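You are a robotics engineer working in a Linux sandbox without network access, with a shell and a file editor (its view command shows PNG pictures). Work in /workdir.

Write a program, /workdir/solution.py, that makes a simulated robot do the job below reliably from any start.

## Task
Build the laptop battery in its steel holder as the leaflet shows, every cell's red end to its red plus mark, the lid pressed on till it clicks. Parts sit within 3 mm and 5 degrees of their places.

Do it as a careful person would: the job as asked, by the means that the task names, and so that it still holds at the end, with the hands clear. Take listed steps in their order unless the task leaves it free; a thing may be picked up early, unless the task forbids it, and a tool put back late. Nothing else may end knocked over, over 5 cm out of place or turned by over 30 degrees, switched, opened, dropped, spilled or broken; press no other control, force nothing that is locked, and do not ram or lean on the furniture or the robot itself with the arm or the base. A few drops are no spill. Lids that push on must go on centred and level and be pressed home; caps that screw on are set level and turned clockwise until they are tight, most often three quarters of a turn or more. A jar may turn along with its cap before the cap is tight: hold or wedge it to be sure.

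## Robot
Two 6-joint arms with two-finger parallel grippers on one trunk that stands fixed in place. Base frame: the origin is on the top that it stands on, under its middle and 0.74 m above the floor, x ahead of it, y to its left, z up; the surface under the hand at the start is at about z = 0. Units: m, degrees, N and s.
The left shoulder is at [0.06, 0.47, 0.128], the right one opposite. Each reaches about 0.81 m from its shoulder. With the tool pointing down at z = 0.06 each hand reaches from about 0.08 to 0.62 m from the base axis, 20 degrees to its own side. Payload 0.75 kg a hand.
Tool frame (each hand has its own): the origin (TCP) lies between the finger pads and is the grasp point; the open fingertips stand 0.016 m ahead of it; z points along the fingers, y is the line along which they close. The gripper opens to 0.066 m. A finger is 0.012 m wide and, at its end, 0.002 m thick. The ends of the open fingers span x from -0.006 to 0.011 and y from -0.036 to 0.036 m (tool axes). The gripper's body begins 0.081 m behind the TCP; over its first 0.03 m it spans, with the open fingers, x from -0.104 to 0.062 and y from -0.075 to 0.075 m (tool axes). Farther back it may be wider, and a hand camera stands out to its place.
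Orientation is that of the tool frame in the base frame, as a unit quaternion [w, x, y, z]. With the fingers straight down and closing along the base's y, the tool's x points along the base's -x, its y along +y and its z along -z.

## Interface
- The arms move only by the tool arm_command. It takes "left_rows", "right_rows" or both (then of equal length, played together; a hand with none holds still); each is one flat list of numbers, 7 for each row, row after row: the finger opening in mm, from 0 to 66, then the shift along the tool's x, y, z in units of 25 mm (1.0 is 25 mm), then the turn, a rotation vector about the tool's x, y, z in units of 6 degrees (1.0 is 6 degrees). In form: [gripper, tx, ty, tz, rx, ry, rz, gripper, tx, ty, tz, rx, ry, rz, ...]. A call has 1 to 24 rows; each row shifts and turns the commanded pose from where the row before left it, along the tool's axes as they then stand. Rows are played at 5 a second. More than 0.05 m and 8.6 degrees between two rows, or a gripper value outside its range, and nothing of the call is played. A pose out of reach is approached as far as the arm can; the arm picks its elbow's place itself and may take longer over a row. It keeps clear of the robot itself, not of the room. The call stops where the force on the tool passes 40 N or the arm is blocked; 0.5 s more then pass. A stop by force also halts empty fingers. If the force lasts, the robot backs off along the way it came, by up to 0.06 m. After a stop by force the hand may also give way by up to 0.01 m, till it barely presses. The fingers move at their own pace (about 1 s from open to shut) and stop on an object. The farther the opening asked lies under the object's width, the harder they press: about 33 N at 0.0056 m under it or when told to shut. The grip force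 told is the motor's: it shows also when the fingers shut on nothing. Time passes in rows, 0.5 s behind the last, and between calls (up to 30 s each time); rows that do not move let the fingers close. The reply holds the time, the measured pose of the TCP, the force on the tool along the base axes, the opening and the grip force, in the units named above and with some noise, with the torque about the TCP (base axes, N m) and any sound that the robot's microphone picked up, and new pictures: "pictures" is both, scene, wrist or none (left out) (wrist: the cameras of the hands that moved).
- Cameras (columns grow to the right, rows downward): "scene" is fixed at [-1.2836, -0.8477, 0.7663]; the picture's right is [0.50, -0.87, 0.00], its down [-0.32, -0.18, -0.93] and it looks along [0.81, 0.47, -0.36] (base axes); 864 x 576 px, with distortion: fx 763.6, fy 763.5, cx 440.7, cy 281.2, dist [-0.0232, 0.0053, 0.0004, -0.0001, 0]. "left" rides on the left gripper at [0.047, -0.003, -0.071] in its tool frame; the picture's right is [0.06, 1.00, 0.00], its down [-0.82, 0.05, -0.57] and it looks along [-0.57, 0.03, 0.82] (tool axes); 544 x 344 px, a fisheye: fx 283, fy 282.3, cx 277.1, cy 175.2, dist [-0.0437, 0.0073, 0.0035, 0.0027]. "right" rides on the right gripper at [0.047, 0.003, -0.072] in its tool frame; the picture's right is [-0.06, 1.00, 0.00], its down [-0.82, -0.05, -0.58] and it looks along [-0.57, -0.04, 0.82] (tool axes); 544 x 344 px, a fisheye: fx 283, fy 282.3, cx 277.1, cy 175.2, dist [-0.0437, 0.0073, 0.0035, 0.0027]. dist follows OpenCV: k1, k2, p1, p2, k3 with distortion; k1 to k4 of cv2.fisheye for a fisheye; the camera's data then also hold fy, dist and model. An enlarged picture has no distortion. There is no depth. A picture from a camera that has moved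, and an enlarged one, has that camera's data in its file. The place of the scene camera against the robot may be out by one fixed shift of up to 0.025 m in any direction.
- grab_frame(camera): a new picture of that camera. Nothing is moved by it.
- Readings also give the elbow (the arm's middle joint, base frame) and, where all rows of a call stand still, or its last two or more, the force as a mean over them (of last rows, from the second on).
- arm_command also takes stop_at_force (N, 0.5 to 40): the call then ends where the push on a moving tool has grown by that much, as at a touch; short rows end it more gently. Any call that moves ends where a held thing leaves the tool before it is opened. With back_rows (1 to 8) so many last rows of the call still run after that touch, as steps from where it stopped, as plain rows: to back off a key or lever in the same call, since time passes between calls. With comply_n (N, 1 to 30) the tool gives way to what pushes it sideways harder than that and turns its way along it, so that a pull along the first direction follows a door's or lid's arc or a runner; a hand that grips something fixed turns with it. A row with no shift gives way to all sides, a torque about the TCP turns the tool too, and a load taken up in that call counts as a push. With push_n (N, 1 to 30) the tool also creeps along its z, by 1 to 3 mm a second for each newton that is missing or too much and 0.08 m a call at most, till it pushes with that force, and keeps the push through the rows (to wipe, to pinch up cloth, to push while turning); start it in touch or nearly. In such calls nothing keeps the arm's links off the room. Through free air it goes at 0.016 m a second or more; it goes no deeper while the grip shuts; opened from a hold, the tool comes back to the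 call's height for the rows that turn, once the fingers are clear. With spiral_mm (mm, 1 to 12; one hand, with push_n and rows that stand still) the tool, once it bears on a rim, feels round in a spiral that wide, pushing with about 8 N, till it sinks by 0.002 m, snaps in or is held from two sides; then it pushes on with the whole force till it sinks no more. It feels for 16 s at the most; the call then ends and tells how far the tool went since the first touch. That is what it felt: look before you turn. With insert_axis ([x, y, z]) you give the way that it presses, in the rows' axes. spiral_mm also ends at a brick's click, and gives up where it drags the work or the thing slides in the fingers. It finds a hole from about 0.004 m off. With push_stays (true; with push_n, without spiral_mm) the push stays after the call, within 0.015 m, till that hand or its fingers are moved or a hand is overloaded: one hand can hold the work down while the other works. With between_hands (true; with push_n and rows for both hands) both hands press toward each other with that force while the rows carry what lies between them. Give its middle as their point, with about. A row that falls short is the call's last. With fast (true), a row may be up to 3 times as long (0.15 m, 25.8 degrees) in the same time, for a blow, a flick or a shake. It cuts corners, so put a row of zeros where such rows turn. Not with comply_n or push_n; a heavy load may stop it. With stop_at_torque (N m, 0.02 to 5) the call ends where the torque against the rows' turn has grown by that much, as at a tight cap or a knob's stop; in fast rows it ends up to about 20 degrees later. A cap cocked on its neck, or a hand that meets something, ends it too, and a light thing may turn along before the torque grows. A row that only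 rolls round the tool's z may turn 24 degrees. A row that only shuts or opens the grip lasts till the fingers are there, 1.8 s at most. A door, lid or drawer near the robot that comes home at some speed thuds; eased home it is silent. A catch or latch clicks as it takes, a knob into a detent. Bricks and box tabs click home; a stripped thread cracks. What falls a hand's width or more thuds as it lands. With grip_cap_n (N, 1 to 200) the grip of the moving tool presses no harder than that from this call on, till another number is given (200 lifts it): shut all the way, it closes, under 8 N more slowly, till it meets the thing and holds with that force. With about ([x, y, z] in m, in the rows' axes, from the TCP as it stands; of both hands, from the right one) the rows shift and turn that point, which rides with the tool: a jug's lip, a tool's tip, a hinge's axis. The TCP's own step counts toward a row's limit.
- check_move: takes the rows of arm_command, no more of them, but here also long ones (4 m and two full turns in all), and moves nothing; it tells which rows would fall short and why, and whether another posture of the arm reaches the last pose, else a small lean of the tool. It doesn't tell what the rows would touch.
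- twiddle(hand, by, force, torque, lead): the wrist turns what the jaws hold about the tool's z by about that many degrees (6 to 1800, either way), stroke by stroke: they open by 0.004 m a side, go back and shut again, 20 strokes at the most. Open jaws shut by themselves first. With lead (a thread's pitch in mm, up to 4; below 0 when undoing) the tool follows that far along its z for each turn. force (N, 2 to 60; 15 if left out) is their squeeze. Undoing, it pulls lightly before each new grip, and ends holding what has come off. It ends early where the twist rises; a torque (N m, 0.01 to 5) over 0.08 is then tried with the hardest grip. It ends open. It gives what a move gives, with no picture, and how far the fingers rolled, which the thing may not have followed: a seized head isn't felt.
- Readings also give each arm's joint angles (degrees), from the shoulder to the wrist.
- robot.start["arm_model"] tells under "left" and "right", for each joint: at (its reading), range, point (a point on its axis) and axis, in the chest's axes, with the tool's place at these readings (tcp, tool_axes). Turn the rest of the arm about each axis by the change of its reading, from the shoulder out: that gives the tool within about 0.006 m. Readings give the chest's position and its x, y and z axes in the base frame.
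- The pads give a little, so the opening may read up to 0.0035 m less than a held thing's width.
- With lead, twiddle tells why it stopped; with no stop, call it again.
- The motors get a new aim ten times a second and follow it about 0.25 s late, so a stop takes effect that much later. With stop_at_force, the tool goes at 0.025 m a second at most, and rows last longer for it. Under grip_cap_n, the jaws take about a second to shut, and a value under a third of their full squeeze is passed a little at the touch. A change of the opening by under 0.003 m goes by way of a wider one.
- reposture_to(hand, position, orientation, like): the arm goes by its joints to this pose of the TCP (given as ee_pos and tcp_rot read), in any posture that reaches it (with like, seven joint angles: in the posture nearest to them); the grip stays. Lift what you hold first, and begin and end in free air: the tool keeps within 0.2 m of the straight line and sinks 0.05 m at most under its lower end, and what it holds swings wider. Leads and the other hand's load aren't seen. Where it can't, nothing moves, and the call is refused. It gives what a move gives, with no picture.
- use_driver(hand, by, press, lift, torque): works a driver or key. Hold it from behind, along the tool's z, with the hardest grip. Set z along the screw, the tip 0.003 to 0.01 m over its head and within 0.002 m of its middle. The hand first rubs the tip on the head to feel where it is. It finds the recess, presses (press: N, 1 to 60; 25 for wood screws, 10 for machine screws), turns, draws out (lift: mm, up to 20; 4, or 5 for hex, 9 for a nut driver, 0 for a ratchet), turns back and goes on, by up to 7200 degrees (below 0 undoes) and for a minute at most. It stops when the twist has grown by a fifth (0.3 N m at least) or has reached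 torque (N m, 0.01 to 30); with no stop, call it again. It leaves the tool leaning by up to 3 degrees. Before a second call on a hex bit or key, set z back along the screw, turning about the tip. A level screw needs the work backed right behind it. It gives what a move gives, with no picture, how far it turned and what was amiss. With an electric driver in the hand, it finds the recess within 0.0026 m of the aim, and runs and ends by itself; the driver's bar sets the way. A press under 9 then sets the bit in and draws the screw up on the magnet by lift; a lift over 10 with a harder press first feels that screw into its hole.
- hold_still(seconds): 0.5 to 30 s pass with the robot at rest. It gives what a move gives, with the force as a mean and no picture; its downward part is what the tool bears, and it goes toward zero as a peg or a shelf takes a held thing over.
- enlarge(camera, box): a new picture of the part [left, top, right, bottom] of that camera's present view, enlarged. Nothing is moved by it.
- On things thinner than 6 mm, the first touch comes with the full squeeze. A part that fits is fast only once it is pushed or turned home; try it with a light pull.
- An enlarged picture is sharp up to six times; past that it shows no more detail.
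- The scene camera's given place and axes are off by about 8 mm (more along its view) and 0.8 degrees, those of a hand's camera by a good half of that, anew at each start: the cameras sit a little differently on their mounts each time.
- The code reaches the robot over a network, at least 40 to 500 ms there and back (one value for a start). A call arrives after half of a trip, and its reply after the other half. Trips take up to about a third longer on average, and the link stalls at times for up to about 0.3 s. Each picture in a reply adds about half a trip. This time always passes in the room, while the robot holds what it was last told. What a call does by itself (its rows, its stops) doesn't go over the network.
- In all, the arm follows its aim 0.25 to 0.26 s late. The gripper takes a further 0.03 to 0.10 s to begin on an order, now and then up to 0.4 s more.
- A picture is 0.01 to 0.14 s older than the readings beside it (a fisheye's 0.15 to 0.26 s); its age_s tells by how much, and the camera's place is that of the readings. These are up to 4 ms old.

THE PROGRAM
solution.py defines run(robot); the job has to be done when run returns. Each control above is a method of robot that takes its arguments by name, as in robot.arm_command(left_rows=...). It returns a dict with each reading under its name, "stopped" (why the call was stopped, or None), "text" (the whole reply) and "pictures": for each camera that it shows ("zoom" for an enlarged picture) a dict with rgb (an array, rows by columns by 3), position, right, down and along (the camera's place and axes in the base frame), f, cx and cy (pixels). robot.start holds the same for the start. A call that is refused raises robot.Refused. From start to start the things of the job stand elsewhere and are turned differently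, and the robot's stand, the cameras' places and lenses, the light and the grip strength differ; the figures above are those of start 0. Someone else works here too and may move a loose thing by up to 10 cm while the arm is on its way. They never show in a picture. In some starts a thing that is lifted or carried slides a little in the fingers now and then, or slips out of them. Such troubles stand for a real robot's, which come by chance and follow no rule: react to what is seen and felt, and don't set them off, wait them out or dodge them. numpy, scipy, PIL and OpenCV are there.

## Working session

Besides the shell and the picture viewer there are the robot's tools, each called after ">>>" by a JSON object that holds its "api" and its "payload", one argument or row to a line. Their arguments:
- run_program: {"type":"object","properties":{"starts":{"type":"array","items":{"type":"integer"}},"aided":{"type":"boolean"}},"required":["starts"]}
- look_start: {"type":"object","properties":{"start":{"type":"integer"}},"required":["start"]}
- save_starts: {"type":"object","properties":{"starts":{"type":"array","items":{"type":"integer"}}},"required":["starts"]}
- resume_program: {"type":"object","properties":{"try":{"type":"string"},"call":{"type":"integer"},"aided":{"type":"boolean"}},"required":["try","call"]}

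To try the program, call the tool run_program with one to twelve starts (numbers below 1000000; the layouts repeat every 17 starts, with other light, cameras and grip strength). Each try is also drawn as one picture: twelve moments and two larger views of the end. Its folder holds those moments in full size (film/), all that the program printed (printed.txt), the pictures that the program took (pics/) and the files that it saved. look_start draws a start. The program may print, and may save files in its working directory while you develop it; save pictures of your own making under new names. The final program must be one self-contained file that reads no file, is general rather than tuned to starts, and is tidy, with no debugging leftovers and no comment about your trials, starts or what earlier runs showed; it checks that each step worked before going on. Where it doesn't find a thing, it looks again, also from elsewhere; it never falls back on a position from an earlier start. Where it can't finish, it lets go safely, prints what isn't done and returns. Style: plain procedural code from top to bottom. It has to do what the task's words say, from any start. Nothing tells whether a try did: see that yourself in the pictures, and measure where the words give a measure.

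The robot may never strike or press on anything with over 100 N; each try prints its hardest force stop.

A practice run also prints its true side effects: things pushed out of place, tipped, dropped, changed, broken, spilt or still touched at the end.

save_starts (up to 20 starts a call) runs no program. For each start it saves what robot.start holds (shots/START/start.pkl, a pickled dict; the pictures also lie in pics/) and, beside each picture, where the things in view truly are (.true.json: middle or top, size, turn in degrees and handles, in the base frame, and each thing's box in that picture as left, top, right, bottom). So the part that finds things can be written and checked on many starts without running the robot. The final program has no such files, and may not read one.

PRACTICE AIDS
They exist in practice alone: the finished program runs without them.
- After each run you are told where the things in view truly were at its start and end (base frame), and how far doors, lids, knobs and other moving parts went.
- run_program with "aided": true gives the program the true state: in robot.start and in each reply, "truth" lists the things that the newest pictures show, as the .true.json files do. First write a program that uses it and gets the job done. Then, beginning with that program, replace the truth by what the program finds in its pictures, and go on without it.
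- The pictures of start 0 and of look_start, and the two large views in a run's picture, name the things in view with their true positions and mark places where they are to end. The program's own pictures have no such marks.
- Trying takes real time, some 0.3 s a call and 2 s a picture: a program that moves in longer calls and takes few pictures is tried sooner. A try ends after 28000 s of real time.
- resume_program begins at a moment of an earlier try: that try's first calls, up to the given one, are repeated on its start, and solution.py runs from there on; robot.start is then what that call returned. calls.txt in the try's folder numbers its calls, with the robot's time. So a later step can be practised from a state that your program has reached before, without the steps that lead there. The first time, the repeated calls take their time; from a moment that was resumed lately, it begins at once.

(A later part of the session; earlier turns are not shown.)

View /workdir/pics/m1.png

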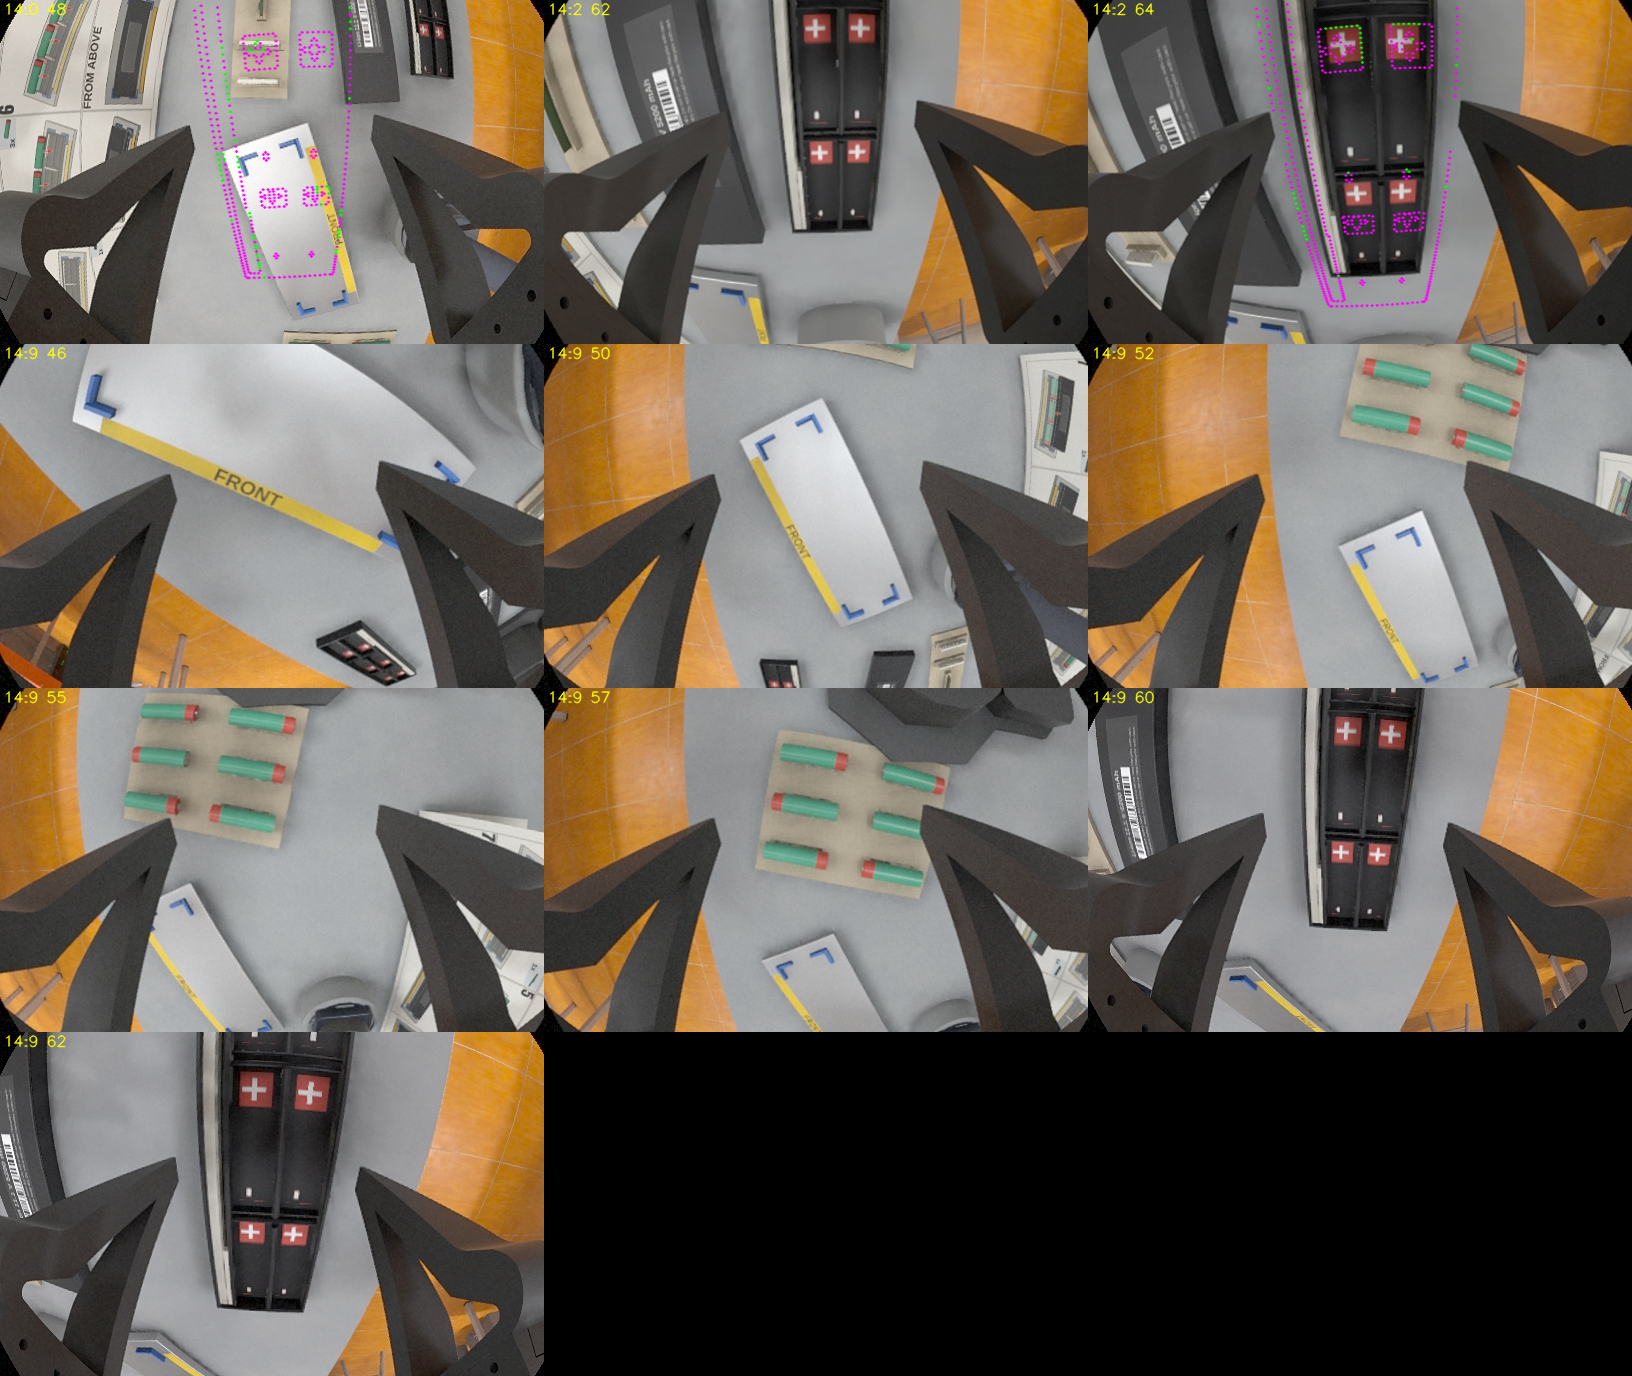

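```bash
cd /workdir/src && ls -la && cat build.sh && cat a_geometry.py b_vision.py
```

```text
total 104
drwxr-xr-x 2 agent agent  4096 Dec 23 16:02 .
drwxr-xr-x 9 agent agent  4096 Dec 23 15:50 ..
-rw-r--r-- 1 agent agent  6799 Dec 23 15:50 a_geometry.py
-rw-r--r-- 1 agent agent 11667 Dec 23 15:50 b_vision.py
-rwxr-xr-x 1 agent agent   168 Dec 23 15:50 build.sh
-rw-r--r-- 1 agent agent  5385 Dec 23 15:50 c_motion.py
-rw-r--r-- 1 agent agent 11626 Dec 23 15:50 d_task.py
-rw-r--r-- 1 agent agent 35477 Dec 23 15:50 main.py
-rw-r--r-- 1 agent agent  1803 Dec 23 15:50 t1.py
-rw-r--r-- 1 agent agent   734 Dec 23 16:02 tr.py
-rw-r--r-- 1 agent agent  2834 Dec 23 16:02 v.py
-rw-r--r-- 1 agent agent  2947 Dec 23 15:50 z_dev.py
#!/bin/sh
cd /workdir/src && cat a_geometry.py b_vision.py c_motion.py d_task.py > main.py && cat main.py "$@" > ../solution.py && python3 -m py_compile ../solution.py
"""Build the six-cell laptop battery in its steel holder, guided by the two hand cameras.

Lengths are in mm and angles in degrees. A pose is a 4 x 4 matrix in the base frame. A thing's x
points to the battery's plus end, its y to the rear and its z up. A hand's origin lies between the
ends of its fingers; its z points up the fingers, and its x is the way its camera looks.
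"""
import cv2
import numpy as np
from numpy.linalg import inv, norm
from scipy.ndimage import gaussian_filter1d
from scipy.spatial import ConvexHull
from scipy.spatial.transform import Rotation


# ---------------------------------------------------------------- poses

def pose(x=0.0, y=0.0, z=0.0, yaw=0.0, pitch=0.0, roll=0.0):
    out = np.eye(4)
    out[:3, :3] = Rotation.from_euler("ZYX", [yaw, pitch, roll], degrees=True).as_matrix()
    out[:3, 3] = x, y, z
    return out


def from_twist(twist):
    out = np.eye(4)
    out[:3, :3] = Rotation.from_rotvec(twist[3:], degrees=True).as_matrix()
    out[:3, 3] = twist[:3]
    return out


def to_twist(frame):
    return np.r_[frame[:3, 3], Rotation.from_matrix(frame[:3, :3]).as_rotvec(degrees=True)]


def moved(frame, points):
    return np.asarray(points, float) @ frame[:3, :3].T + frame[:3, 3]


def put_at(frame, point):
    return pose(*(point - frame[:3, 3])) @ frame


def yaw_of(frame):
    return np.degrees(np.arctan2(frame[1, 0], frame[0, 0]))


def unit(vectors):
    return vectors / (norm(vectors, axis=-1, keepdims=True) + 1e-12)


# ---------------------------------------------------------------- shapes of the things

def solid(points, tint):
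    """A convex body of one colour, with its faces and the edges between them."""
    points = np.array(points, float)
    hull = ConvexHull(points)
    ends, sides = [], []
    for i, neighbours in enumerate(hull.neighbors):
        for k, j in enumerate(neighbours):
            if i < j and hull.equations[i, :3] @ hull.equations[j, :3] < 0.9999:
                ends.append(np.delete(hull.simplices[i], k))
                sides.append(hull.equations[[i, j]])
    middle = points.mean(0)
    return {"points": points, "ends": np.array(ends), "sides": np.array(sides), "tint": tint, "middle": middle,
            "radius": norm(points - middle, axis=1).max(), "planes": np.unique(hull.equations.round(6), axis=0)}


def corners(xs, ys, zs):
    return [(x, y, z) for x in xs for y in ys for z in zs]


def box(xs, ys, zs, tint):
    return solid(corners(xs, ys, zs), tint)


def rod(xs, radius, tint):
    angles = np.radians(np.arange(0, 360, 12))
    return solid([(x, radius * np.cos(a), radius * np.sin(a)) for x in xs for a in angles], tint)


def holder_shape():
    shape = [box((-125, 125), (-48, 48), (0, 12), "steel"), box((-100, 100), (-46.8, -35.85), (12, 12.1), "yellow")]
    bar = [(0, 12), (0, 16.4), (1.8, 18.2), (4.5, 18.2), (4.5, 12)]
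    for a in (-1, 1):
        for b in (-1, 1):
            shape.append(solid([(a * (107.45 + d), b * y, z) for d, z in bar for y in (12.2, 28.45)], "blue"))
            shape.append(solid([(a * x, b * (28.35 + d), z) for d, z in bar for x in (91.8, 111.95)], "blue"))
    return shape


def shell_shape():
    shape = [box((-107, 107), (-27.6, 27.6), (0, 1.8), "black"), box((-105, 105), (15.7, 18), (1.8, 10.5), "black"),
             box((-105, 105), (-6.3, -3.8), (1.8, 10.5), "black"), box((-105.5, 105.5), (21.15, 25.7), (1.8, 9.1), "white")]
    wall = [(0, 0), (0, 11.6), (0.5, 12.1), (1.5, 12.1), (1.5, 0)]
    for a in (-1, 1):
        shape.append(solid([(x, a * (27.65 - d), z) for d, z in wall for x in (-106.5, 106.5)], "black"))
        shape.append(solid([(a * (107 - d), y, z) for d, z in wall for y in (-27.15, 27.15)], "black"))
        shape.append(box((a * 57.5, a * 105.5), (18, 21.15), (1.8, 9.1), "white"))
        shape += [box((a * PITCH / 2 + b * 2, a * PITCH / 2 + b * 3.3), (-26, 16), (1.8, 8), "black") for b in (-1, 1)]
    for x in (-PITCH, 0, PITCH):
        for y in (REAR_ROW, FRONT_ROW):
            shape += [box((x + 16.36, x + 30.92), (y - 6.4, y + 6.4), (1.8, 1.85), "red"),
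                      box((x + 18.9, x + 28.27), (y - 0.2, y + 1.8), (1.8, 1.87), "white"),
                      box((x + 22.55, x + 24.6), (y - 3.94, y + 5.54), (1.8, 1.87), "white"),
                      box((x - 27, x - 22.65), (y + 0.74, y + 2.8), (1.8, 1.87), "white")]
    return shape


def fingertips(opening):
    return [solid(corners((-5, 5), (a * (opening / 2 - 0.15), a * (opening / 2 + 1.45)), (0,))
                  + corners((-9, 14), (a * (opening / 2 + 2.4), a * (opening / 2 + 14.35)), (24,)), "black") for a in (-1, 1)]


def fingers(opening):
    """Somewhat more than what the fingers hide from their camera."""
    shape, y = [], opening / 2 - 0.2
    for a in (-1, 1):
        shape.append(solid(corners((-5.4, 5.4), (a * (y - 0.3), a * (y + 2)), (0,))
                           + corners((-16.5, 28.5), (a * (y + 5), a * (y + 36)), (56,)), "hidden"))
        shape.append(box((-16.5, 22.5), (a * (y + 8), a * (y + 45)), (41, 76), "hidden"))
    return shape


PITCH, REAR_ROW, FRONT_ROW = 72.38, 6.02, -16.12
SHAPES = {
    "holder": holder_shape(),
    "shell": shell_shape(),
    "rack": [box((-105, 105), (-30, 30), (0, 5), "tan"), box((-19, 99), (-4, 4), (5, 13), "tan"),
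             box((-92.7, -83.7), (-24, 24), (5, 13), "tan"), box((-52.7, -43.7), (-24, 24), (5, 13), "tan")],
    "plate": [box((-1.76, 1.76), (-19.7, 19.7), (0, 17), "ivory")],
    "board": [box((-55, 55), (-0.8, 0.8), (0, 16), "olive"), box((-9.8, 9.8), (0.8, 5.3), (9, 16.4), "blue")],
    "cell": [rod((-32.3, 21), 9.1, "green"), rod((21, 31.5), 9.1, "red")],
    "lid": [solid(corners((-109, 109), (-29.5, 29.5), (0, 13.7)) + corners((-108.7, 108.7), (-29.2, 29.2), (14,)), "black"),
            box((-34, 22.4), (-5.2, 4.6), (14, 14.1), "white")],
}

# The mix of red, green and blue that rises on entering a body of each tint.
CONTRAST = {"red": (1, -0.5, -0.5), "green": (-0.8, 1, -0.2), "blue": (-1, 0, 1), "yellow": (0.5, 0.5, -1), "tan": (1, 0, -1),
            "black": (-0.33, -0.33, -0.33), "white": (0, 0.5, 0.5), "ivory": (-0.5, 0, 1), "olive": (-0.7, 0.2, -0.2)}

# Where the parts stand in the parts rack, and where they belong in the shell, in the leaflet's order.
RACKED = {"plate 1": pose(-88.2, 0, 5), "plate 2": pose(-48.2, 0, 5), "board": pose(40, 0.2, 5)}
SEATS = {"plate 1": pose(-PITCH / 2, -5, 1.8), "plate 2": pose(PITCH / 2, -5, 1.8), "board": pose(0, 19.15, 1.8),
         "cell 1": pose(PITCH, REAR_ROW, 10.9), "cell 2": pose(0, REAR_ROW, 10.9), "cell 3": pose(-PITCH, REAR_ROW, 10.9),
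         "cell 4": pose(PITCH, FRONT_ROW, 10.9), "cell 5": pose(0, FRONT_ROW, 10.9), "cell 6": pose(-PITCH, FRONT_ROW, 10.9),
         "lid": pose(0, 0, 8)}


def kind(name):
    return name.split()[0]


# ---------------------------------------------------------------- pictures

def project(picture, points):
    if picture.get("model") != "fisheye":
        return picture["f"] * points[:, :2] / np.maximum(points[:, 2:], 1e-3) + (picture["cx"], picture["cy"])
    radius = norm(points[:, :2], axis=1, keepdims=True) + 1e-9
    angle = np.arctan2(radius, points[:, 2:])
    bent = angle * np.polyval([*picture["dist"][::-1], 1], angle ** 2)
    return points[:, :2] * bent / radius * (picture["f"], picture["fy"]) + (picture["cx"] - 0.5, picture["cy"] - 0.5)


def rays(picture, pixels):
    if picture.get("model") != "fisheye":
        return unit(np.c_[(pixels - (picture["cx"], picture["cy"])) / picture["f"], np.ones(len(pixels))])
    flat = (pixels - (picture["cx"] - 0.5, picture["cy"] - 0.5)) / (picture["f"], picture["fy"])
    angle = bent = norm(flat, axis=1, keepdims=True)
    for _ in range(8):
        angle = bent / np.polyval([*picture["dist"][::-1], 1], angle ** 2)
    return np.c_[unit(flat) * np.sin(angle), np.cos(angle)]


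def sample(image, pixels):
    pixels = pixels.astype(np.float32)
    return cv2.remap(image.astype(np.float32), pixels[..., 0], pixels[..., 1], cv2.INTER_LINEAR, borderMode=cv2.BORDER_REPLICATE)


def in_picture(picture, pixels):
    return np.all((pixels > 4) & (pixels < np.array(picture["rgb"].shape[1::-1]) - 5), axis=-1)


def cast(scene, directions):
    """Distance and tint of what each ray meets first; the scene lists (pose before the camera, shape)."""
    depth, tint = np.full(len(directions), np.inf), np.full(len(directions), "", "U8")
    for frame, shape in scene:
        eye, ways = inv(frame)[:3, 3], directions @ frame[:3, :3]
        for body in shape:
            toward = body["middle"] - eye
            near = np.flatnonzero(toward @ toward - (ways @ toward) ** 2 < body["radius"] ** 2)
            if len(near):
                slope = ways[near] @ body["planes"][:, :3].T + 1e-12
                reach = -(body["planes"] @ np.r_[eye, 1]) / slope
                enter, leave = np.where(slope < 0, reach, -np.inf).max(1), np.where(slope > 0, reach, np.inf).min(1)
                hit = (enter < leave) & (enter > 0) & (enter < depth[near])
                depth[near[hit]], tint[near[hit]] = enter[hit], body["tint"]
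    return depth, tint


def outline(picture, frame, model, others):
    """Points of the model's visible colour borders, with their inward direction in the picture and their contrast."""
    found = [np.zeros((0, 12))]
    tints = []
    for place, shape in model:
        eye = inv(frame @ place)[:, 3]
        for body in shape:
            if body["tint"] in CONTRAST:
                facing = body["sides"] @ eye > 0
                for a, b in body["points"][body["ends"][facing[:, 0] != facing[:, 1]]]:
                    count = int(min(150, picture["f"] * norm(unit(a - eye[:3]) - unit(b - eye[:3])) / 5 + 0.7))
                    a, b, middle = moved(place, [a, b, body["middle"]])
                    points = a + np.outer((np.arange(count) + 0.5) / max(count, 1), b - a)
                    found.append(np.c_[points, np.tile(np.r_[b - a, middle, CONTRAST[body["tint"]]], (count, 1))])
                    tints += [body["tint"]] * count
    found = np.vstack(found)
    seen = moved(frame, found[:, :3])
    keep = in_picture(picture, project(picture, seen)) & (seen[:, 2] > 10)
    points, along, middle, contrast = np.hsplit(found[keep], 4)
    seen, tints = seen[keep], np.array(tints, "U8")[keep]
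    pixels = project(picture, seen)
    inward = unit(project(picture, moved(frame, points + 1e-3 * along)) - pixels) @ [[0, 1], [-1, 0]]
    inward *= np.sign(np.sum((project(picture, moved(frame, points + 1e-3 * (middle - points))) - pixels) * inward, 1))[:, None]
    scene = [(frame @ place, shape) for place, shape in model] + others
    depth, met = cast(scene, rays(picture, np.vstack([pixels, pixels + 1.5 * inward, pixels - 1.5 * inward])))
    _, inside, outside = np.split(met, 3)
    keep = (depth[:len(seen)] > norm(seen, axis=1) - 0.5) & (inside == tints) & (outside != tints) & (outside != "hidden")
    return {"picture": picture, "points": points[keep], "pixels": pixels[keep], "inward": inward[keep], "contrast": contrast[keep]}


def find_edges(border, reach):
    """Adds where the picture shows each point of the border, within reach pixels, and how clearly."""
    steps = np.arange(-reach - 3, reach + 3.01, 0.5)
    line = border["pixels"][:, None] + steps[:, None] * border["inward"][:, None]
    beside = (border["inward"] @ [[0, 1], [-1, 0]])[:, None]
    colours = sum(sample(border["picture"]["rgb"], line + side * beside) for side in (-1.5, 0, 1.5)) / 3
    rise = 2 * gaussian_filter1d(np.sum(colours * border["contrast"][:, None], 2), 1.6, order=1, mode="nearest")
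    before, here, after, steps = rise[:, 5:-7], rise[:, 6:-6], rise[:, 7:-5], steps[6:-6]
    peaks = np.where((here >= before) & (here > after), here, 0)
    best = np.arange(len(here)), np.argmax(peaks * np.exp(-0.5 * (steps / (0.8 * reach)) ** 2), 1)
    fine = 0.25 * (after - before)[best] / np.maximum((2 * here - before - after)[best], 1e-6)
    shift = np.where(peaks[best] > 0, steps[best[1]] + fine, 0)
    border.update(edges=border["pixels"] + shift[:, None] * border["inward"], clear=np.clip((peaks[best] - 1) / 3, 0, 1),
                  reach=np.full(len(shift), reach))


def fit(views, model, placed, doubt, guess, reaches):
    """Finds the numbers x for which the model, at placed(view, x) before the camera, lies on the pictures' edges.

    doubt is how far from zero each number is likely to be. Also gives the share of the outline that was found.
    """
    x, stiffness, share = np.array(guess, float), np.diag(np.array(doubt, float) ** -2), 0.0
    for reach in reaches:
        borders = [(view, outline(picture, placed(view, x), model, view["others"])) for view in views for picture in view["pictures"]]
        borders = [(view, border) for view, border in borders if len(border["points"]) > 5]
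        if not borders:
            return x, 0.0
        for view, border in borders:
            zoom = border["picture"]["f"] / view["pictures"][0]["f"]
            find_edges(border, max(3, round(reach * zoom ** (1 if reach > 3 else 0.5))))
        clear, scale = (np.concatenate([border[key] for _, border in borders]) for key in ("clear", "reach"))
        for width in (1, 0.7, 0.5, 0.35, 0.25, 0.25):
            misses = misfit(borders, placed, x)
            slopes = np.transpose([(misfit(borders, placed, x + step) - misses) / 1e-3 for step in 1e-3 * np.eye(len(x))])
            weights = clear / (1 + (misses / (width * scale)) ** 2) ** 2 / 4
            x -= np.linalg.solve(slopes.T @ (weights[:, None] * slopes) + stiffness, slopes.T @ (weights * misses) + stiffness @ x)
        share = np.mean((clear > 0.2) & (np.abs(misfit(borders, placed, x)) < 0.4 * scale))
    return x, share


def misfit(borders, placed, x):
    return np.concatenate([np.sum((project(b["picture"], moved(placed(view, x), b["points"])) - b["edges"]) * b["inward"], 1)
                           for view, b in borders])


def scan(view, model, frame, spans, step):
    """The twist, on a grid of that step within the spans, at which the model's outline shows the most contrast."""
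    picture = view["pictures"][0]
    border = outline(picture, frame, model, view["others"])
    if len(border["points"]) <= 5:
        return np.zeros(6)
    points, inward, contrast = (border[key][::1 + len(border[key]) // 250] for key in ("points", "inward", "contrast"))
    steps = [step] * 3 + [np.degrees(step / norm(points, axis=1).max())] * 3
    axes = [size * np.arange(-int(span / size), int(span / size) + 1) for span, size in zip(spans, steps)]
    shifts, image = np.array(corners(*axes[:3])), cv2.GaussianBlur(picture["rgb"].astype(np.float32), (0, 0), 1.2)
    twists, scores = [], []
    for turn in corners(*axes[3:]):
        cloud = moved(from_twist((0, 0, 0) + turn), points) + shifts[:, None]
        pixels = project(picture, moved(frame, cloud.reshape(-1, 3))).reshape(len(shifts), -1, 2)
        rise = np.sum((sample(image, pixels + 2 * inward) - sample(image, pixels - 2 * inward)) * contrast, 2)
        twists.append(np.c_[shifts, np.tile(turn, (len(shifts), 1))])
        scores.append(np.tanh(rise / 25).mean(1))
    return np.vstack(twists)[np.argmax(np.concatenate(scores) - 0.002 * norm(np.vstack(twists), axis=1))]


def tint_masks(rgb):
    """The pixels of each tint, judged against the grey of the table."""
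    colours = cv2.GaussianBlur(rgb.astype(np.float32), (0, 0), 0.7) + 8
    red, blue, light = np.log(colours[..., 0] / colours[..., 1]), np.log(colours[..., 2] / colours[..., 1]), colours.mean(2)
    grey = (np.abs(red) < 0.2) & (np.abs(blue) < 0.2) & (light > 0.7 * np.percentile(light, 80))
    if grey.any():
        red, blue, light = red - np.median(red[grey]), blue - np.median(blue[grey]), light / np.median(light[grey])
    return {"red": (red > 0.35) & (blue > -0.3), "green": (red < -0.3) & (blue < 0.05), "blue": (blue > 0.2) & (red < -0.1),
            "yellow": (blue < -0.45) & (red > -0.05) & (red < 0.3), "tan": (blue > -0.45) & (blue < -0.13) & (red > 0.03) & (red < 0.3),
            "black": (light < 0.6) & (np.abs(red) < 0.3) & (np.abs(blue) < 0.3)}


def match(views, shape, height, tints, middle, span, count):
    """The likeliest level poses of a shape, as (score, pose), in a map of the table made from the views."""
    step, rim = 2.5, 2.5 * round(max(norm(body["points"], axis=1).max() for body in shape) / 2.5 + 8)
    xs, ys = np.meshgrid(*(np.arange(m - span - rim, m + span + rim, step) for m in middle))
    maps, cover = np.zeros((len(tints),) + xs.shape, np.float32), np.full(xs.shape, 1e-6, np.float32)
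    for view in views:
        picture = view["pictures"][0]
        points = moved(inv(view["camera"]), np.c_[xs.ravel(), ys.ravel(), np.full(xs.size, height)])
        pixels = project(picture, points)
        free = in_picture(picture, pixels) & (cast(view["others"], unit(points))[1] == "")
        weight = (free * ((view["camera"][2, 3] - height) / norm(points, axis=1)) ** 6).reshape(xs.shape)
        masks = tint_masks(picture["rgb"])
        maps += [weight * sample(masks[tint], pixels.reshape(xs.shape + (2,))) for tint in tints]
        cover += weight
    us, vs = np.meshgrid(*[np.arange(-rim, rim + 0.1, step)] * 2)
    plan = cast([(pose(z=-1e5), shape)], unit(np.c_[us.ravel(), vs.ravel(), np.full(us.size, -1e5)]))[1].reshape(us.shape)
    yaws = np.arange(0, 360, 3)
    scores = np.zeros((len(yaws), len(xs) - len(us) + 1, xs.shape[1] - len(us) + 1), np.float32)
    for tint, seen in zip(tints, maps / cover):
        mask = (plan == tint).astype(np.float32)
        stencil = cv2.GaussianBlur(mask, (0, 0), 1.5) - 0.9 * cv2.GaussianBlur(mask, (0, 0), 5)
        stencil /= np.sum(stencil * mask)
        for k, yaw in enumerate(yaws):
            turned = cv2.warpAffine(stencil, cv2.getRotationMatrix2D((rim / step, rim / step), -float(yaw), 1), stencil.shape)
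            scores[k] += np.log(np.clip(cv2.matchTemplate(seen, turned, cv2.TM_CCORR), 1e-3, None)) / len(tints)
    xs, ys = xs[:scores.shape[1], :scores.shape[2]] + rim, ys[:scores.shape[1], :scores.shape[2]] + rim
    found = []
    for _ in range(count):
        k, i, j = np.unravel_index(scores.argmax(), scores.shape)
        found.append((np.exp(scores[k, i, j]), pose(xs[i, j], ys[i, j], 0, yaws[k])))
        apart = np.abs(moved(inv(found[-1][1]), np.stack([xs, ys, 0 * xs], -1)))
        scores[:, (apart[..., 0] < rim) & (apart[..., 1] < rim / 4)] = -np.inf
    return found
```

```bash
cd /workdir/src && cat c_motion.py d_task.py
```

```text
# ---------------------------------------------------------------- moving an arm

UPPER_ARM, FOREARM, WRIST = 305.94, 300.0, 199.8
HAND = pose(2.5, 0, 16, pitch=180)  # the hand's frame in the tool's
STRAIGHT = pose(pitch=90)[:3, :3]  # the tool's axes when the wrist is not bent


def joints_at(arm, hand):
    tool = hand @ inv(HAND)
    x, y, z = wrist = tool[:3, 3] - WRIST * tool[:3, 2] - arm["shoulder"]
    elbow = np.arccos(np.clip((wrist @ wrist - UPPER_ARM ** 2 - FOREARM ** 2) / (2 * UPPER_ARM * FOREARM), -1, 1))
    lift = -np.arctan2(z, np.hypot(x, y)) - np.arctan2(FOREARM * np.sin(elbow), UPPER_ARM + FOREARM * np.cos(elbow))
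    forearm = Rotation.from_euler("ZY", [np.arctan2(y, x), lift + elbow])
    bend = forearm.inv() * Rotation.from_matrix(tool[:3, :3] @ STRAIGHT.T)
    return np.degrees([np.arctan2(y, x), lift, elbow, *bend.as_euler("XYX")])


def hand_at(arm, joints):
    frame = pose(*arm["shoulder"], joints[0], joints[1]) @ pose(UPPER_ARM, pitch=joints[2]) @ pose(FOREARM)
    frame[:3, :3] = frame[:3, :3] @ Rotation.from_euler("XYX", joints[3:], degrees=True).as_matrix() @ STRAIGHT
    return frame @ pose(z=WRIST) @ HAND


def reading(arm, name):
    return np.array(arm["reply"][arm["side"] + "_" + name])


def read_pose(arm):
    """The hand's pose as the motors tell it."""
    tool = pose(*1000 * reading(arm, "ee_pos"))
    tool[:3, :3] = Rotation.from_quat(np.roll(reading(arm, "tcp_rot"), -1)).as_matrix()
    return tool @ HAND


def hand_pose(arm):
    """The hand's pose with the joints' errors taken out."""
    return hand_at(arm, joints_at(arm, read_pose(arm)) + arm["errors"])


def rows_through(arm, goals, stride=25, turn=8):
    rows, tool = [], read_pose(arm) @ inv(HAND)
    for goal in goals:
        goal = hand_at(arm, joints_at(arm, goal) - arm["errors"]) @ inv(HAND)
        way = to_twist(inv(tool) @ goal)
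        count = int(max(norm(way[:3]) / stride, norm(way[3:]) / turn)) + 1
        for k in range(count):
            shift = Rotation.from_rotvec(-way[3:] * k / count, degrees=True).apply(way[:3] / count)
            rows.append([arm["opening"], *shift / 25, *way[3:] / count / 6])
        tool = goal
    return rows


def play(arm, rows, **options):
    """Plays the rows and tells whether they ran to their end."""
    for first in range(0, len(rows), 24):
        flat = [float(value) for row in rows[first:first + 24] for value in row]
        arm["reply"] = arm["robot"].arm_command(**{arm["side"] + "_rows": flat}, **options)
        if arm["reply"]["stopped"]:
            return False
    return True


def rest(arm, count):
    return [[arm["opening"], 0, 0, 0, 0, 0, 0]] * count


def go(arm, *goals, stride=25):
    return play(arm, rows_through(arm, goals, stride) + rest(arm, 1))


def set_opening(arm, opening):
    arm["opening"] = opening
    play(arm, rest(arm, 5))


def hub(arm):
    """A place on the arm's own side where the hand can turn freely, clear of the mast and the shoulder."""
    return pose(160, 220 * arm["sign"], 70, -90 * arm["sign"])


def route(arm, goal):
    """A way to the goal that stays above the things on the table and makes its large turns at the hub."""
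    now, middle = hand_pose(arm), hub(arm)
    first, last = (pose(z=max(0, middle[2, 3] - end[2, 3])) @ end for end in (now, goal))
    turn = norm(to_twist(inv(now) @ goal)[3:])
    if norm(goal[:2, 3] - now[:2, 3]) < 130 and turn < 40:
        return [first, last, goal]
    return [first, put_at(now, middle[:3, 3])] + [middle] * int(turn > 120) + [put_at(goal, middle[:3, 3]), last, goal]


def travel(arm, goal):
    return go(arm, *route(arm, goal))


def in_reach(arm, goals):
    flat = [float(value) for row in rows_through(arm, goals, 1000, 90) for value in row]
    return "short" not in arm["robot"].check_move(**{arm["side"] + "_rows": flat})["text"]


def park(arm):
    travel(arm, pose(220, 330 * arm["sign"], 180, -90 * arm["sign"]))


def glide(arm, goal, up=(0, 0, 1), guided=0.0, beyond=0.0, push=6.0):
    """Lowers the hand to the goal, or up to `beyond` past it, and gives the height above it at which it came to rest.

    Short even steps keep the joints sliding, and each makes up for part of the sideways error, except
    over the last `guided` mm, where the slot steers. It ends when the aim has run `push` mm into a stop.
    """
    up, heights, aims = np.array(up, float), [], [0.0]
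    for _ in range(80):
        now = hand_pose(arm)
        error = goal[:3, 3] - now[:3, 3]
        height = -error @ up
        heights.append(height)
        lead = aims[-1] - (heights[0] - height)
        stalled = [aims[-1] - aim for aim, past in zip(aims, heights) if past - height < 0.7]
        if height < 0.4 - beyond or (max(stalled) > push and lead > push + 5):
            break
        step = np.clip(0.22 * height, 1.5, 6)
        across = unit(np.cross((0, 0, 1), now[:3, 3] - arm["shoulder"]))
        aside = (error + height * up) * (0.55 if height > guided else 0)
        wrong = to_twist(goal @ inv(now))[3:]
        turn = np.degrees(np.cross(aside @ across * across, up) / (WRIST + 16))
        turn += 0.5 * (wrong @ up) * up * (height > guided)
        go(arm, put_at(from_twist(np.r_[0, 0, 0, turn]) @ now, now[:3, 3] + aside - step * up))
        aims.append(aims[-1] + step)
    go(arm, pose(*up * np.clip(lead - 1, 0, push + 8)) @ hand_pose(arm))
    return height


# ---------------------------------------------------------------- finding things

def new_arm(robot, side):
    sign = 1 if side == "left" else -1
    arm = {"robot": robot, "side": side, "sign": sign, "shoulder": np.array([60.0, 470 * sign, 128]),
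           "reply": robot.start, "errors": np.zeros(6), "opening": 66, "gap": 66, "held": None}
    picture = robot.start["pictures"][side]
    camera = pose(*1000 * np.array(picture["position"]))
    camera[:3, :3] = Rotation.from_matrix(np.c_[picture["right"], picture["down"], picture["along"]]).as_matrix()
    arm["eye"] = inv(read_pose(arm)) @ camera
    return arm


def look(arm, zoom=0, toward=(-15, 0, -5)):
    """A view from the hand's camera; zoom adds an enlargement, that many pixels wide, round a point in the hand's frame."""
    play(arm, rest(arm, 2), pictures="wrist")
    pictures = [arm["reply"]["pictures"][arm["side"]]]
    if zoom:
        middle = project(pictures[0], moved(inv(arm["eye"]), [toward]))[0]
        left, top = np.clip(middle - zoom / 2, 0, np.array(pictures[0]["rgb"].shape[1::-1]) - zoom).astype(int).tolist()
        pictures.append(arm["robot"].enlarge(camera=arm["side"], box=[left, top, left + zoom, top + zoom])["pictures"]["zoom"])
    gap = GRIPS[kind(arm["held"])]["width"] if arm["held"] else arm["opening"]
    return {"pictures": pictures, "hand": hand_pose(arm), "camera": hand_pose(arm) @ arm["eye"],
            "joints": joints_at(arm, read_pose(arm)), "others": [(inv(arm["eye"]), fingers(gap))]}


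def measure(view, things, names, doubt, spans=None):
    """Corrects the poses of the named things, as one rigid group, if the view shows them; gives the share that it shows."""
    first, lens = things[names[0]], inv(view["camera"])
    model = [(inv(first) @ things[name], SHAPES[kind(name)]) for name in names]
    view = dict(view, others=view["others"] + [(lens @ things[name], SHAPES[kind(name)]) for name in things if name not in names])
    guess = scan(view, model, lens @ first, spans, 1.5) if spans else np.zeros(6)
    twist, share = fit([view], model, lambda _, x: lens @ first @ from_twist(x), doubt, guess, (8, 5, 3, 2) if spans else (4, 3, 2))
    if share > SHOWN:
        things.update({name: first @ from_twist(twist) @ place for name, (place, _) in zip(names, model)})
    return share


def find_fingers(arm):
    """Corrects where the camera sits on the hand, from its view of the open fingers."""
    view, model, frame = dict(look(arm, 250, (0, 0, 5)), others=[]), [(np.eye(4), fingertips(66))], inv(arm["eye"])
    guess = scan(view, model, frame, (16, 16, 18, 0, 0, 0), 1.3)
    twist, share = fit([view], model, lambda _, x: frame @ from_twist(x), (8, 8, 8, 0.3, 0.3, 0.3), guess, (4, 3, 2))
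    if share > SHOWN:
        arm["eye"] = inv(frame @ from_twist(twist))
    return share > SHOWN


def calibrate(arm, things):
    """Finds the holder, and the errors of the arm's joints from views of it."""
    heading = -90 * arm["sign"]
    views = []
    for y in (10, 90, -60):
        go(arm, pose(160, y * arm["sign"], 190, heading, 20))
        views.append(look(arm))
        score, holder = match(views, SHAPES["holder"], 14, ("blue", "yellow"), (150, 0), 150, 1)[0]
        if score > 0.5:
            break
    else:
        raise RuntimeError("the holder was not found")

    def placed(view, x):
        camera = hand_at(arm, view["joints"] + x[:6]) @ pose(pitch=x[6], roll=x[7]) @ arm["eye"]
        return inv(camera) @ holder @ pose(x[8], x[9], 0, x[10])

    along = heading + (yaw_of(holder) - heading + 90) % 180 - 90
    above = pose(*holder[:2, 3], 0, along)
    model, doubt, x = [(np.eye(4), SHAPES["holder"])], (0.7, 1, 1, 3, 2, 3, 0.4, 0.4, 30, 30, 6), np.zeros(11)
    x, share = fit(views, model, placed, doubt, x, (14, 10, 6, 3))
    fingers_found = False
    for spot in (pose(10, 0, 110), pose(20, 0, 45), pose(-45, 0, 55), pose(0, 0, 75, 60 * arm["sign"])):
        arm["errors"] = x[:6]
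        go(arm, pose(*moved(holder, (x[8], x[9], 0)), along) @ spot)
        fingers_found = fingers_found or find_fingers(arm)
        views.append(look(arm))
        x, share = fit(views, model, placed, doubt, x, (24, 16, 10, 6, 3, 2))
    if share < SHOWN or not fingers_found:
        raise RuntimeError(f"the {arm['side']} hand could not be measured against the holder")
    arm["errors"], arm["eye"] = x[:6], pose(pitch=x[6], roll=x[7]) @ arm["eye"]
    things["holder"] = holder @ pose(x[8], x[9], 0, x[10])


def survey(arm):
    """Views that cover the table on the arm's side."""
    views = []
    for x, y in ((170, 130), (220, 250), (60, 270), (170, 330)):
        go(arm, pose(x, y * arm["sign"], 200, -90 * arm["sign"], 20))
        views.append(look(arm))
    return views


def spot_things(arm, views, wanted):
    """The poses at which the views show things of that kind, the surest first."""
    height, tints, base, least = LOOKS[wanted]
    found = match(views, SHAPES[wanted], height, tints, (140, 240 * arm["sign"]), 250, 8 if wanted == "cell" else 3)
    found = [pose(z=base) @ place for score, place in found if score > least]
    if wanted == "lid":
        shells = spot_things(arm, views, "shell")[:1]
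        found = [place for place in found if all(norm(place[:2, 3] - shell[:2, 3]) > 40 for shell in shells)]
    return found


SHOWN = 0.35
# For each kind: the height of its tell-tale colours, those colours, the height of its origin and the least score.
LOOKS = {"shell": (5, ("red", "black"), 0, 0.45), "lid": (10, ("black",), 0, 0.5), "rack": (5, ("tan",), 0, 0.4),
         "cell": (15, ("green", "red"), 14, 0.45)}
# For each kind: the hand's pose on it, the width held, the opening to take it and to let it go, and the depth of its slot.
GRIPS = {"shell": {"hand": pose(z=3), "width": 55.3, "open": 66, "free": 66, "slot": 6},
         "plate": {"hand": pose(z=11.5, yaw=90), "width": 3.5, "open": 16, "free": 10, "slot": 9},
         "board": {"hand": pose(0, 2.25, 11.5), "width": 6.1, "open": 18, "free": 12, "slot": 8},
         "cell": {"hand": pose(z=-2.5), "width": 18.2, "open": 28, "free": 21.5, "slot": 7},
         "lid": {"hand": pose(z=4), "width": 59, "open": 66, "free": 66, "slot": 4}}


# ---------------------------------------------------------------- handling

def facing(arm, frame):
    """No turn or a half turn, whichever makes a hand lined up with the frame look away from its shoulder."""
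    return pose(yaw=180 * (frame[1, 0] * arm["sign"] > 0))


def choose_grip(arm, things, name):
    """The hand's pose on the part, and the roll about the part's x that keeps the hand clear of its own shoulder."""
    grip = GRIPS[kind(name)]["hand"]
    if kind(name) == "plate":
        return grip, 0
    grip = grip @ facing(arm, things[name if name == "lid" else "holder"])
    if kind(name) != "cell":
        return grip, 0
    away = unit((things[name][:3, 3] - arm["shoulder"]) * (1, 1, 0))
    pitch_sign, roll_sign = np.sign(away @ things[name][:3, 0]), -np.sign(away @ things[name][:3, 1])
    for pitch, roll in ((0, 0), (0, 8), (0, 14), (0, 19), (15, 14), (15, 19), (0, 23), (28, 14), (28, 19), (15, 23), (28, 23), (0, 27),
                        (15, 27), (0, 31), (0, 35), (0, 40)):
        leaning = pose(z=-2.5 + 4 * np.sin(np.radians(pitch)), pitch=pitch * pitch_sign) @ facing(arm, things["holder"])
        part = pose(*-3 * away) @ things[name] @ pose(roll=roll * roll_sign)
        if in_reach(arm, route(arm, part @ pose(z=35) @ leaning) + [part @ leaning]):
            return leaning, roll * roll_sign
    raise RuntimeError(f"{name} is out of reach")


def pick(arm, things, name, group):
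    spec = GRIPS[kind(name)]
    grip, roll = choose_grip(arm, things, name)
    arm["opening"] = max(spec["open"], 40)
    travel(arm, things[name] @ pose(roll=roll) @ pose(z=50) @ grip)
    view = look(arm)
    measure(view, things, group, (8, 8, 2, 0.4, 0.4, 4), (12, 12, 0, 0, 0, 5))
    go(arm, things[name] @ pose(roll=roll) @ pose(z=22) @ grip)
    view = look(arm, 0 if spec["width"] > 50 else 170)
    measure(view, things, group, (2, 2, 2, 0.4, 0.4, 1), (3, 3, 0, 0, 0, 0))
    measure(view, things, [name], (1, 1, 0.5, 0.1, 0.1, 2))
    arm["opening"] = spec["open"]
    part = things[name] @ pose(roll=roll)
    set_opening(arm, spec["open"])
    glide(arm, part @ grip, part[:3, 2])
    set_opening(arm, 0)
    arm["held"], arm["grasp"] = name, inv(grip) @ pose(z=-moved(inv(part @ grip), hand_pose(arm)[:3, 3])[2])
    go(arm, pose(*part[:3, 2] * 25) @ hand_pose(arm), stride=5)


def see_held(arm, things, view):
    name = arm["held"]
    things[name] = view["hand"] @ arm["grasp"]
    if kind(name) == "plate":
        share = measure(view, things, [name], (0.3, 2, 1, 4, 1, 2), (0, 4, 0, 0, 0, 0))
    else:
        share = measure(view, things, [name], (2, 0.4, 1, 0.01 if kind(name) == "cell" else 1, 3, 2), (4, 0, 0, 0, 0, 0))
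    arm["grasp"] = inv(view["hand"]) @ things[name]
    return share


def seat_of(things, name):
    return things["holder"] @ pose(z=12) if name == "shell" else things["shell"] @ SEATS[name]


def place(arm, things, name, built):
    spec = GRIPS[kind(name)]
    turn = np.eye(4)
    if name == "lid":
        turn = facing(arm, seat_of(things, name) @ inv(arm["grasp"]))
    travel(arm, pose(z=38) @ seat_of(things, name) @ turn @ inv(arm["grasp"]))
    view = look(arm, 0 if spec["width"] > 50 else 170)
    see_held(arm, things, view)
    measure(view, things, built, (4, 4, 1, 0.3, 0.3, 2), (6, 6, 0, 0, 0, 2))
    go(arm, pose(z=spec["slot"] + 14) @ seat_of(things, name) @ turn @ inv(arm["grasp"]))
    view = look(arm, 0 if spec["width"] > 50 else 170)
    see_held(arm, things, view)
    measure(view, things, built, (1, 1, 0.7, 0.2, 0.2, 0.5))
    glide(arm, seat_of(things, name) @ turn @ inv(arm["grasp"]), guided=spec["slot"] - 2, beyond=2)
    look(arm, 170)
    arm["held"] = None
    set_opening(arm, spec["free"])
    go(arm, pose(z=25) @ hand_pose(arm), stride=5)
    arm["opening"] = 66
    go(arm, pose(z=20) @ hand_pose(arm))
    things[name] = seat_of(things, name) @ turn
    view = look(arm, 200, (10, 0, -30))
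    measure(view, things, built, (1, 1, 0.7, 0.2, 0.2, 0.5))
    measure(view, things, [name], (1, 1, 1, 0.01 if kind(name) == "cell" else 1, 1, 1))
    print(name, to_twist(inv(seat_of(things, name) @ turn) @ things[name]).round(1))
    built.append(name)


def run(robot):
    arms = [new_arm(robot, side) for side in ("left", "right")]
    things, built, surveys = {}, ["holder"], []
    for arm in arms:
        go(arm, pose(220, 330 * arm["sign"], 210, 0), pose(220, 330 * arm["sign"], 200, -90 * arm["sign"]))
    for arm in arms:
        calibrate(arm, things)
        go(arm, pose(z=100) @ hand_pose(arm))
        surveys.append(survey(arm))
    cells = [spot_things(arm, views, "cell") for arm, views in zip(arms, surveys)]
    k = int(len(cells[1]) > len(cells[0]))
    cell_arm, part_arm = arms[k], arms[1 - k]
    for wanted in ("shell", "rack", "lid"):
        things[wanted] = spot_things(part_arm, surveys[1 - k], wanted)[0]
    things.update({name: things["rack"] @ place for name, place in RACKED.items()})
    for n, spot in enumerate(sorted(cells[k][:6], key=lambda spot: abs(spot[1, 3]))):
        things[f"cell {n + 1}"] = spot
    last = part_arm
    for name in ["shell", *SEATS]:
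        arm = cell_arm if kind(name) == "cell" else part_arm
        if arm is not last:
            park(last)
        last = arm
        group = ["rack"] + [other for other in RACKED if other not in built] if name in RACKED else [name]
        pick(arm, things, name, group)
        place(arm, things, name, built)
```

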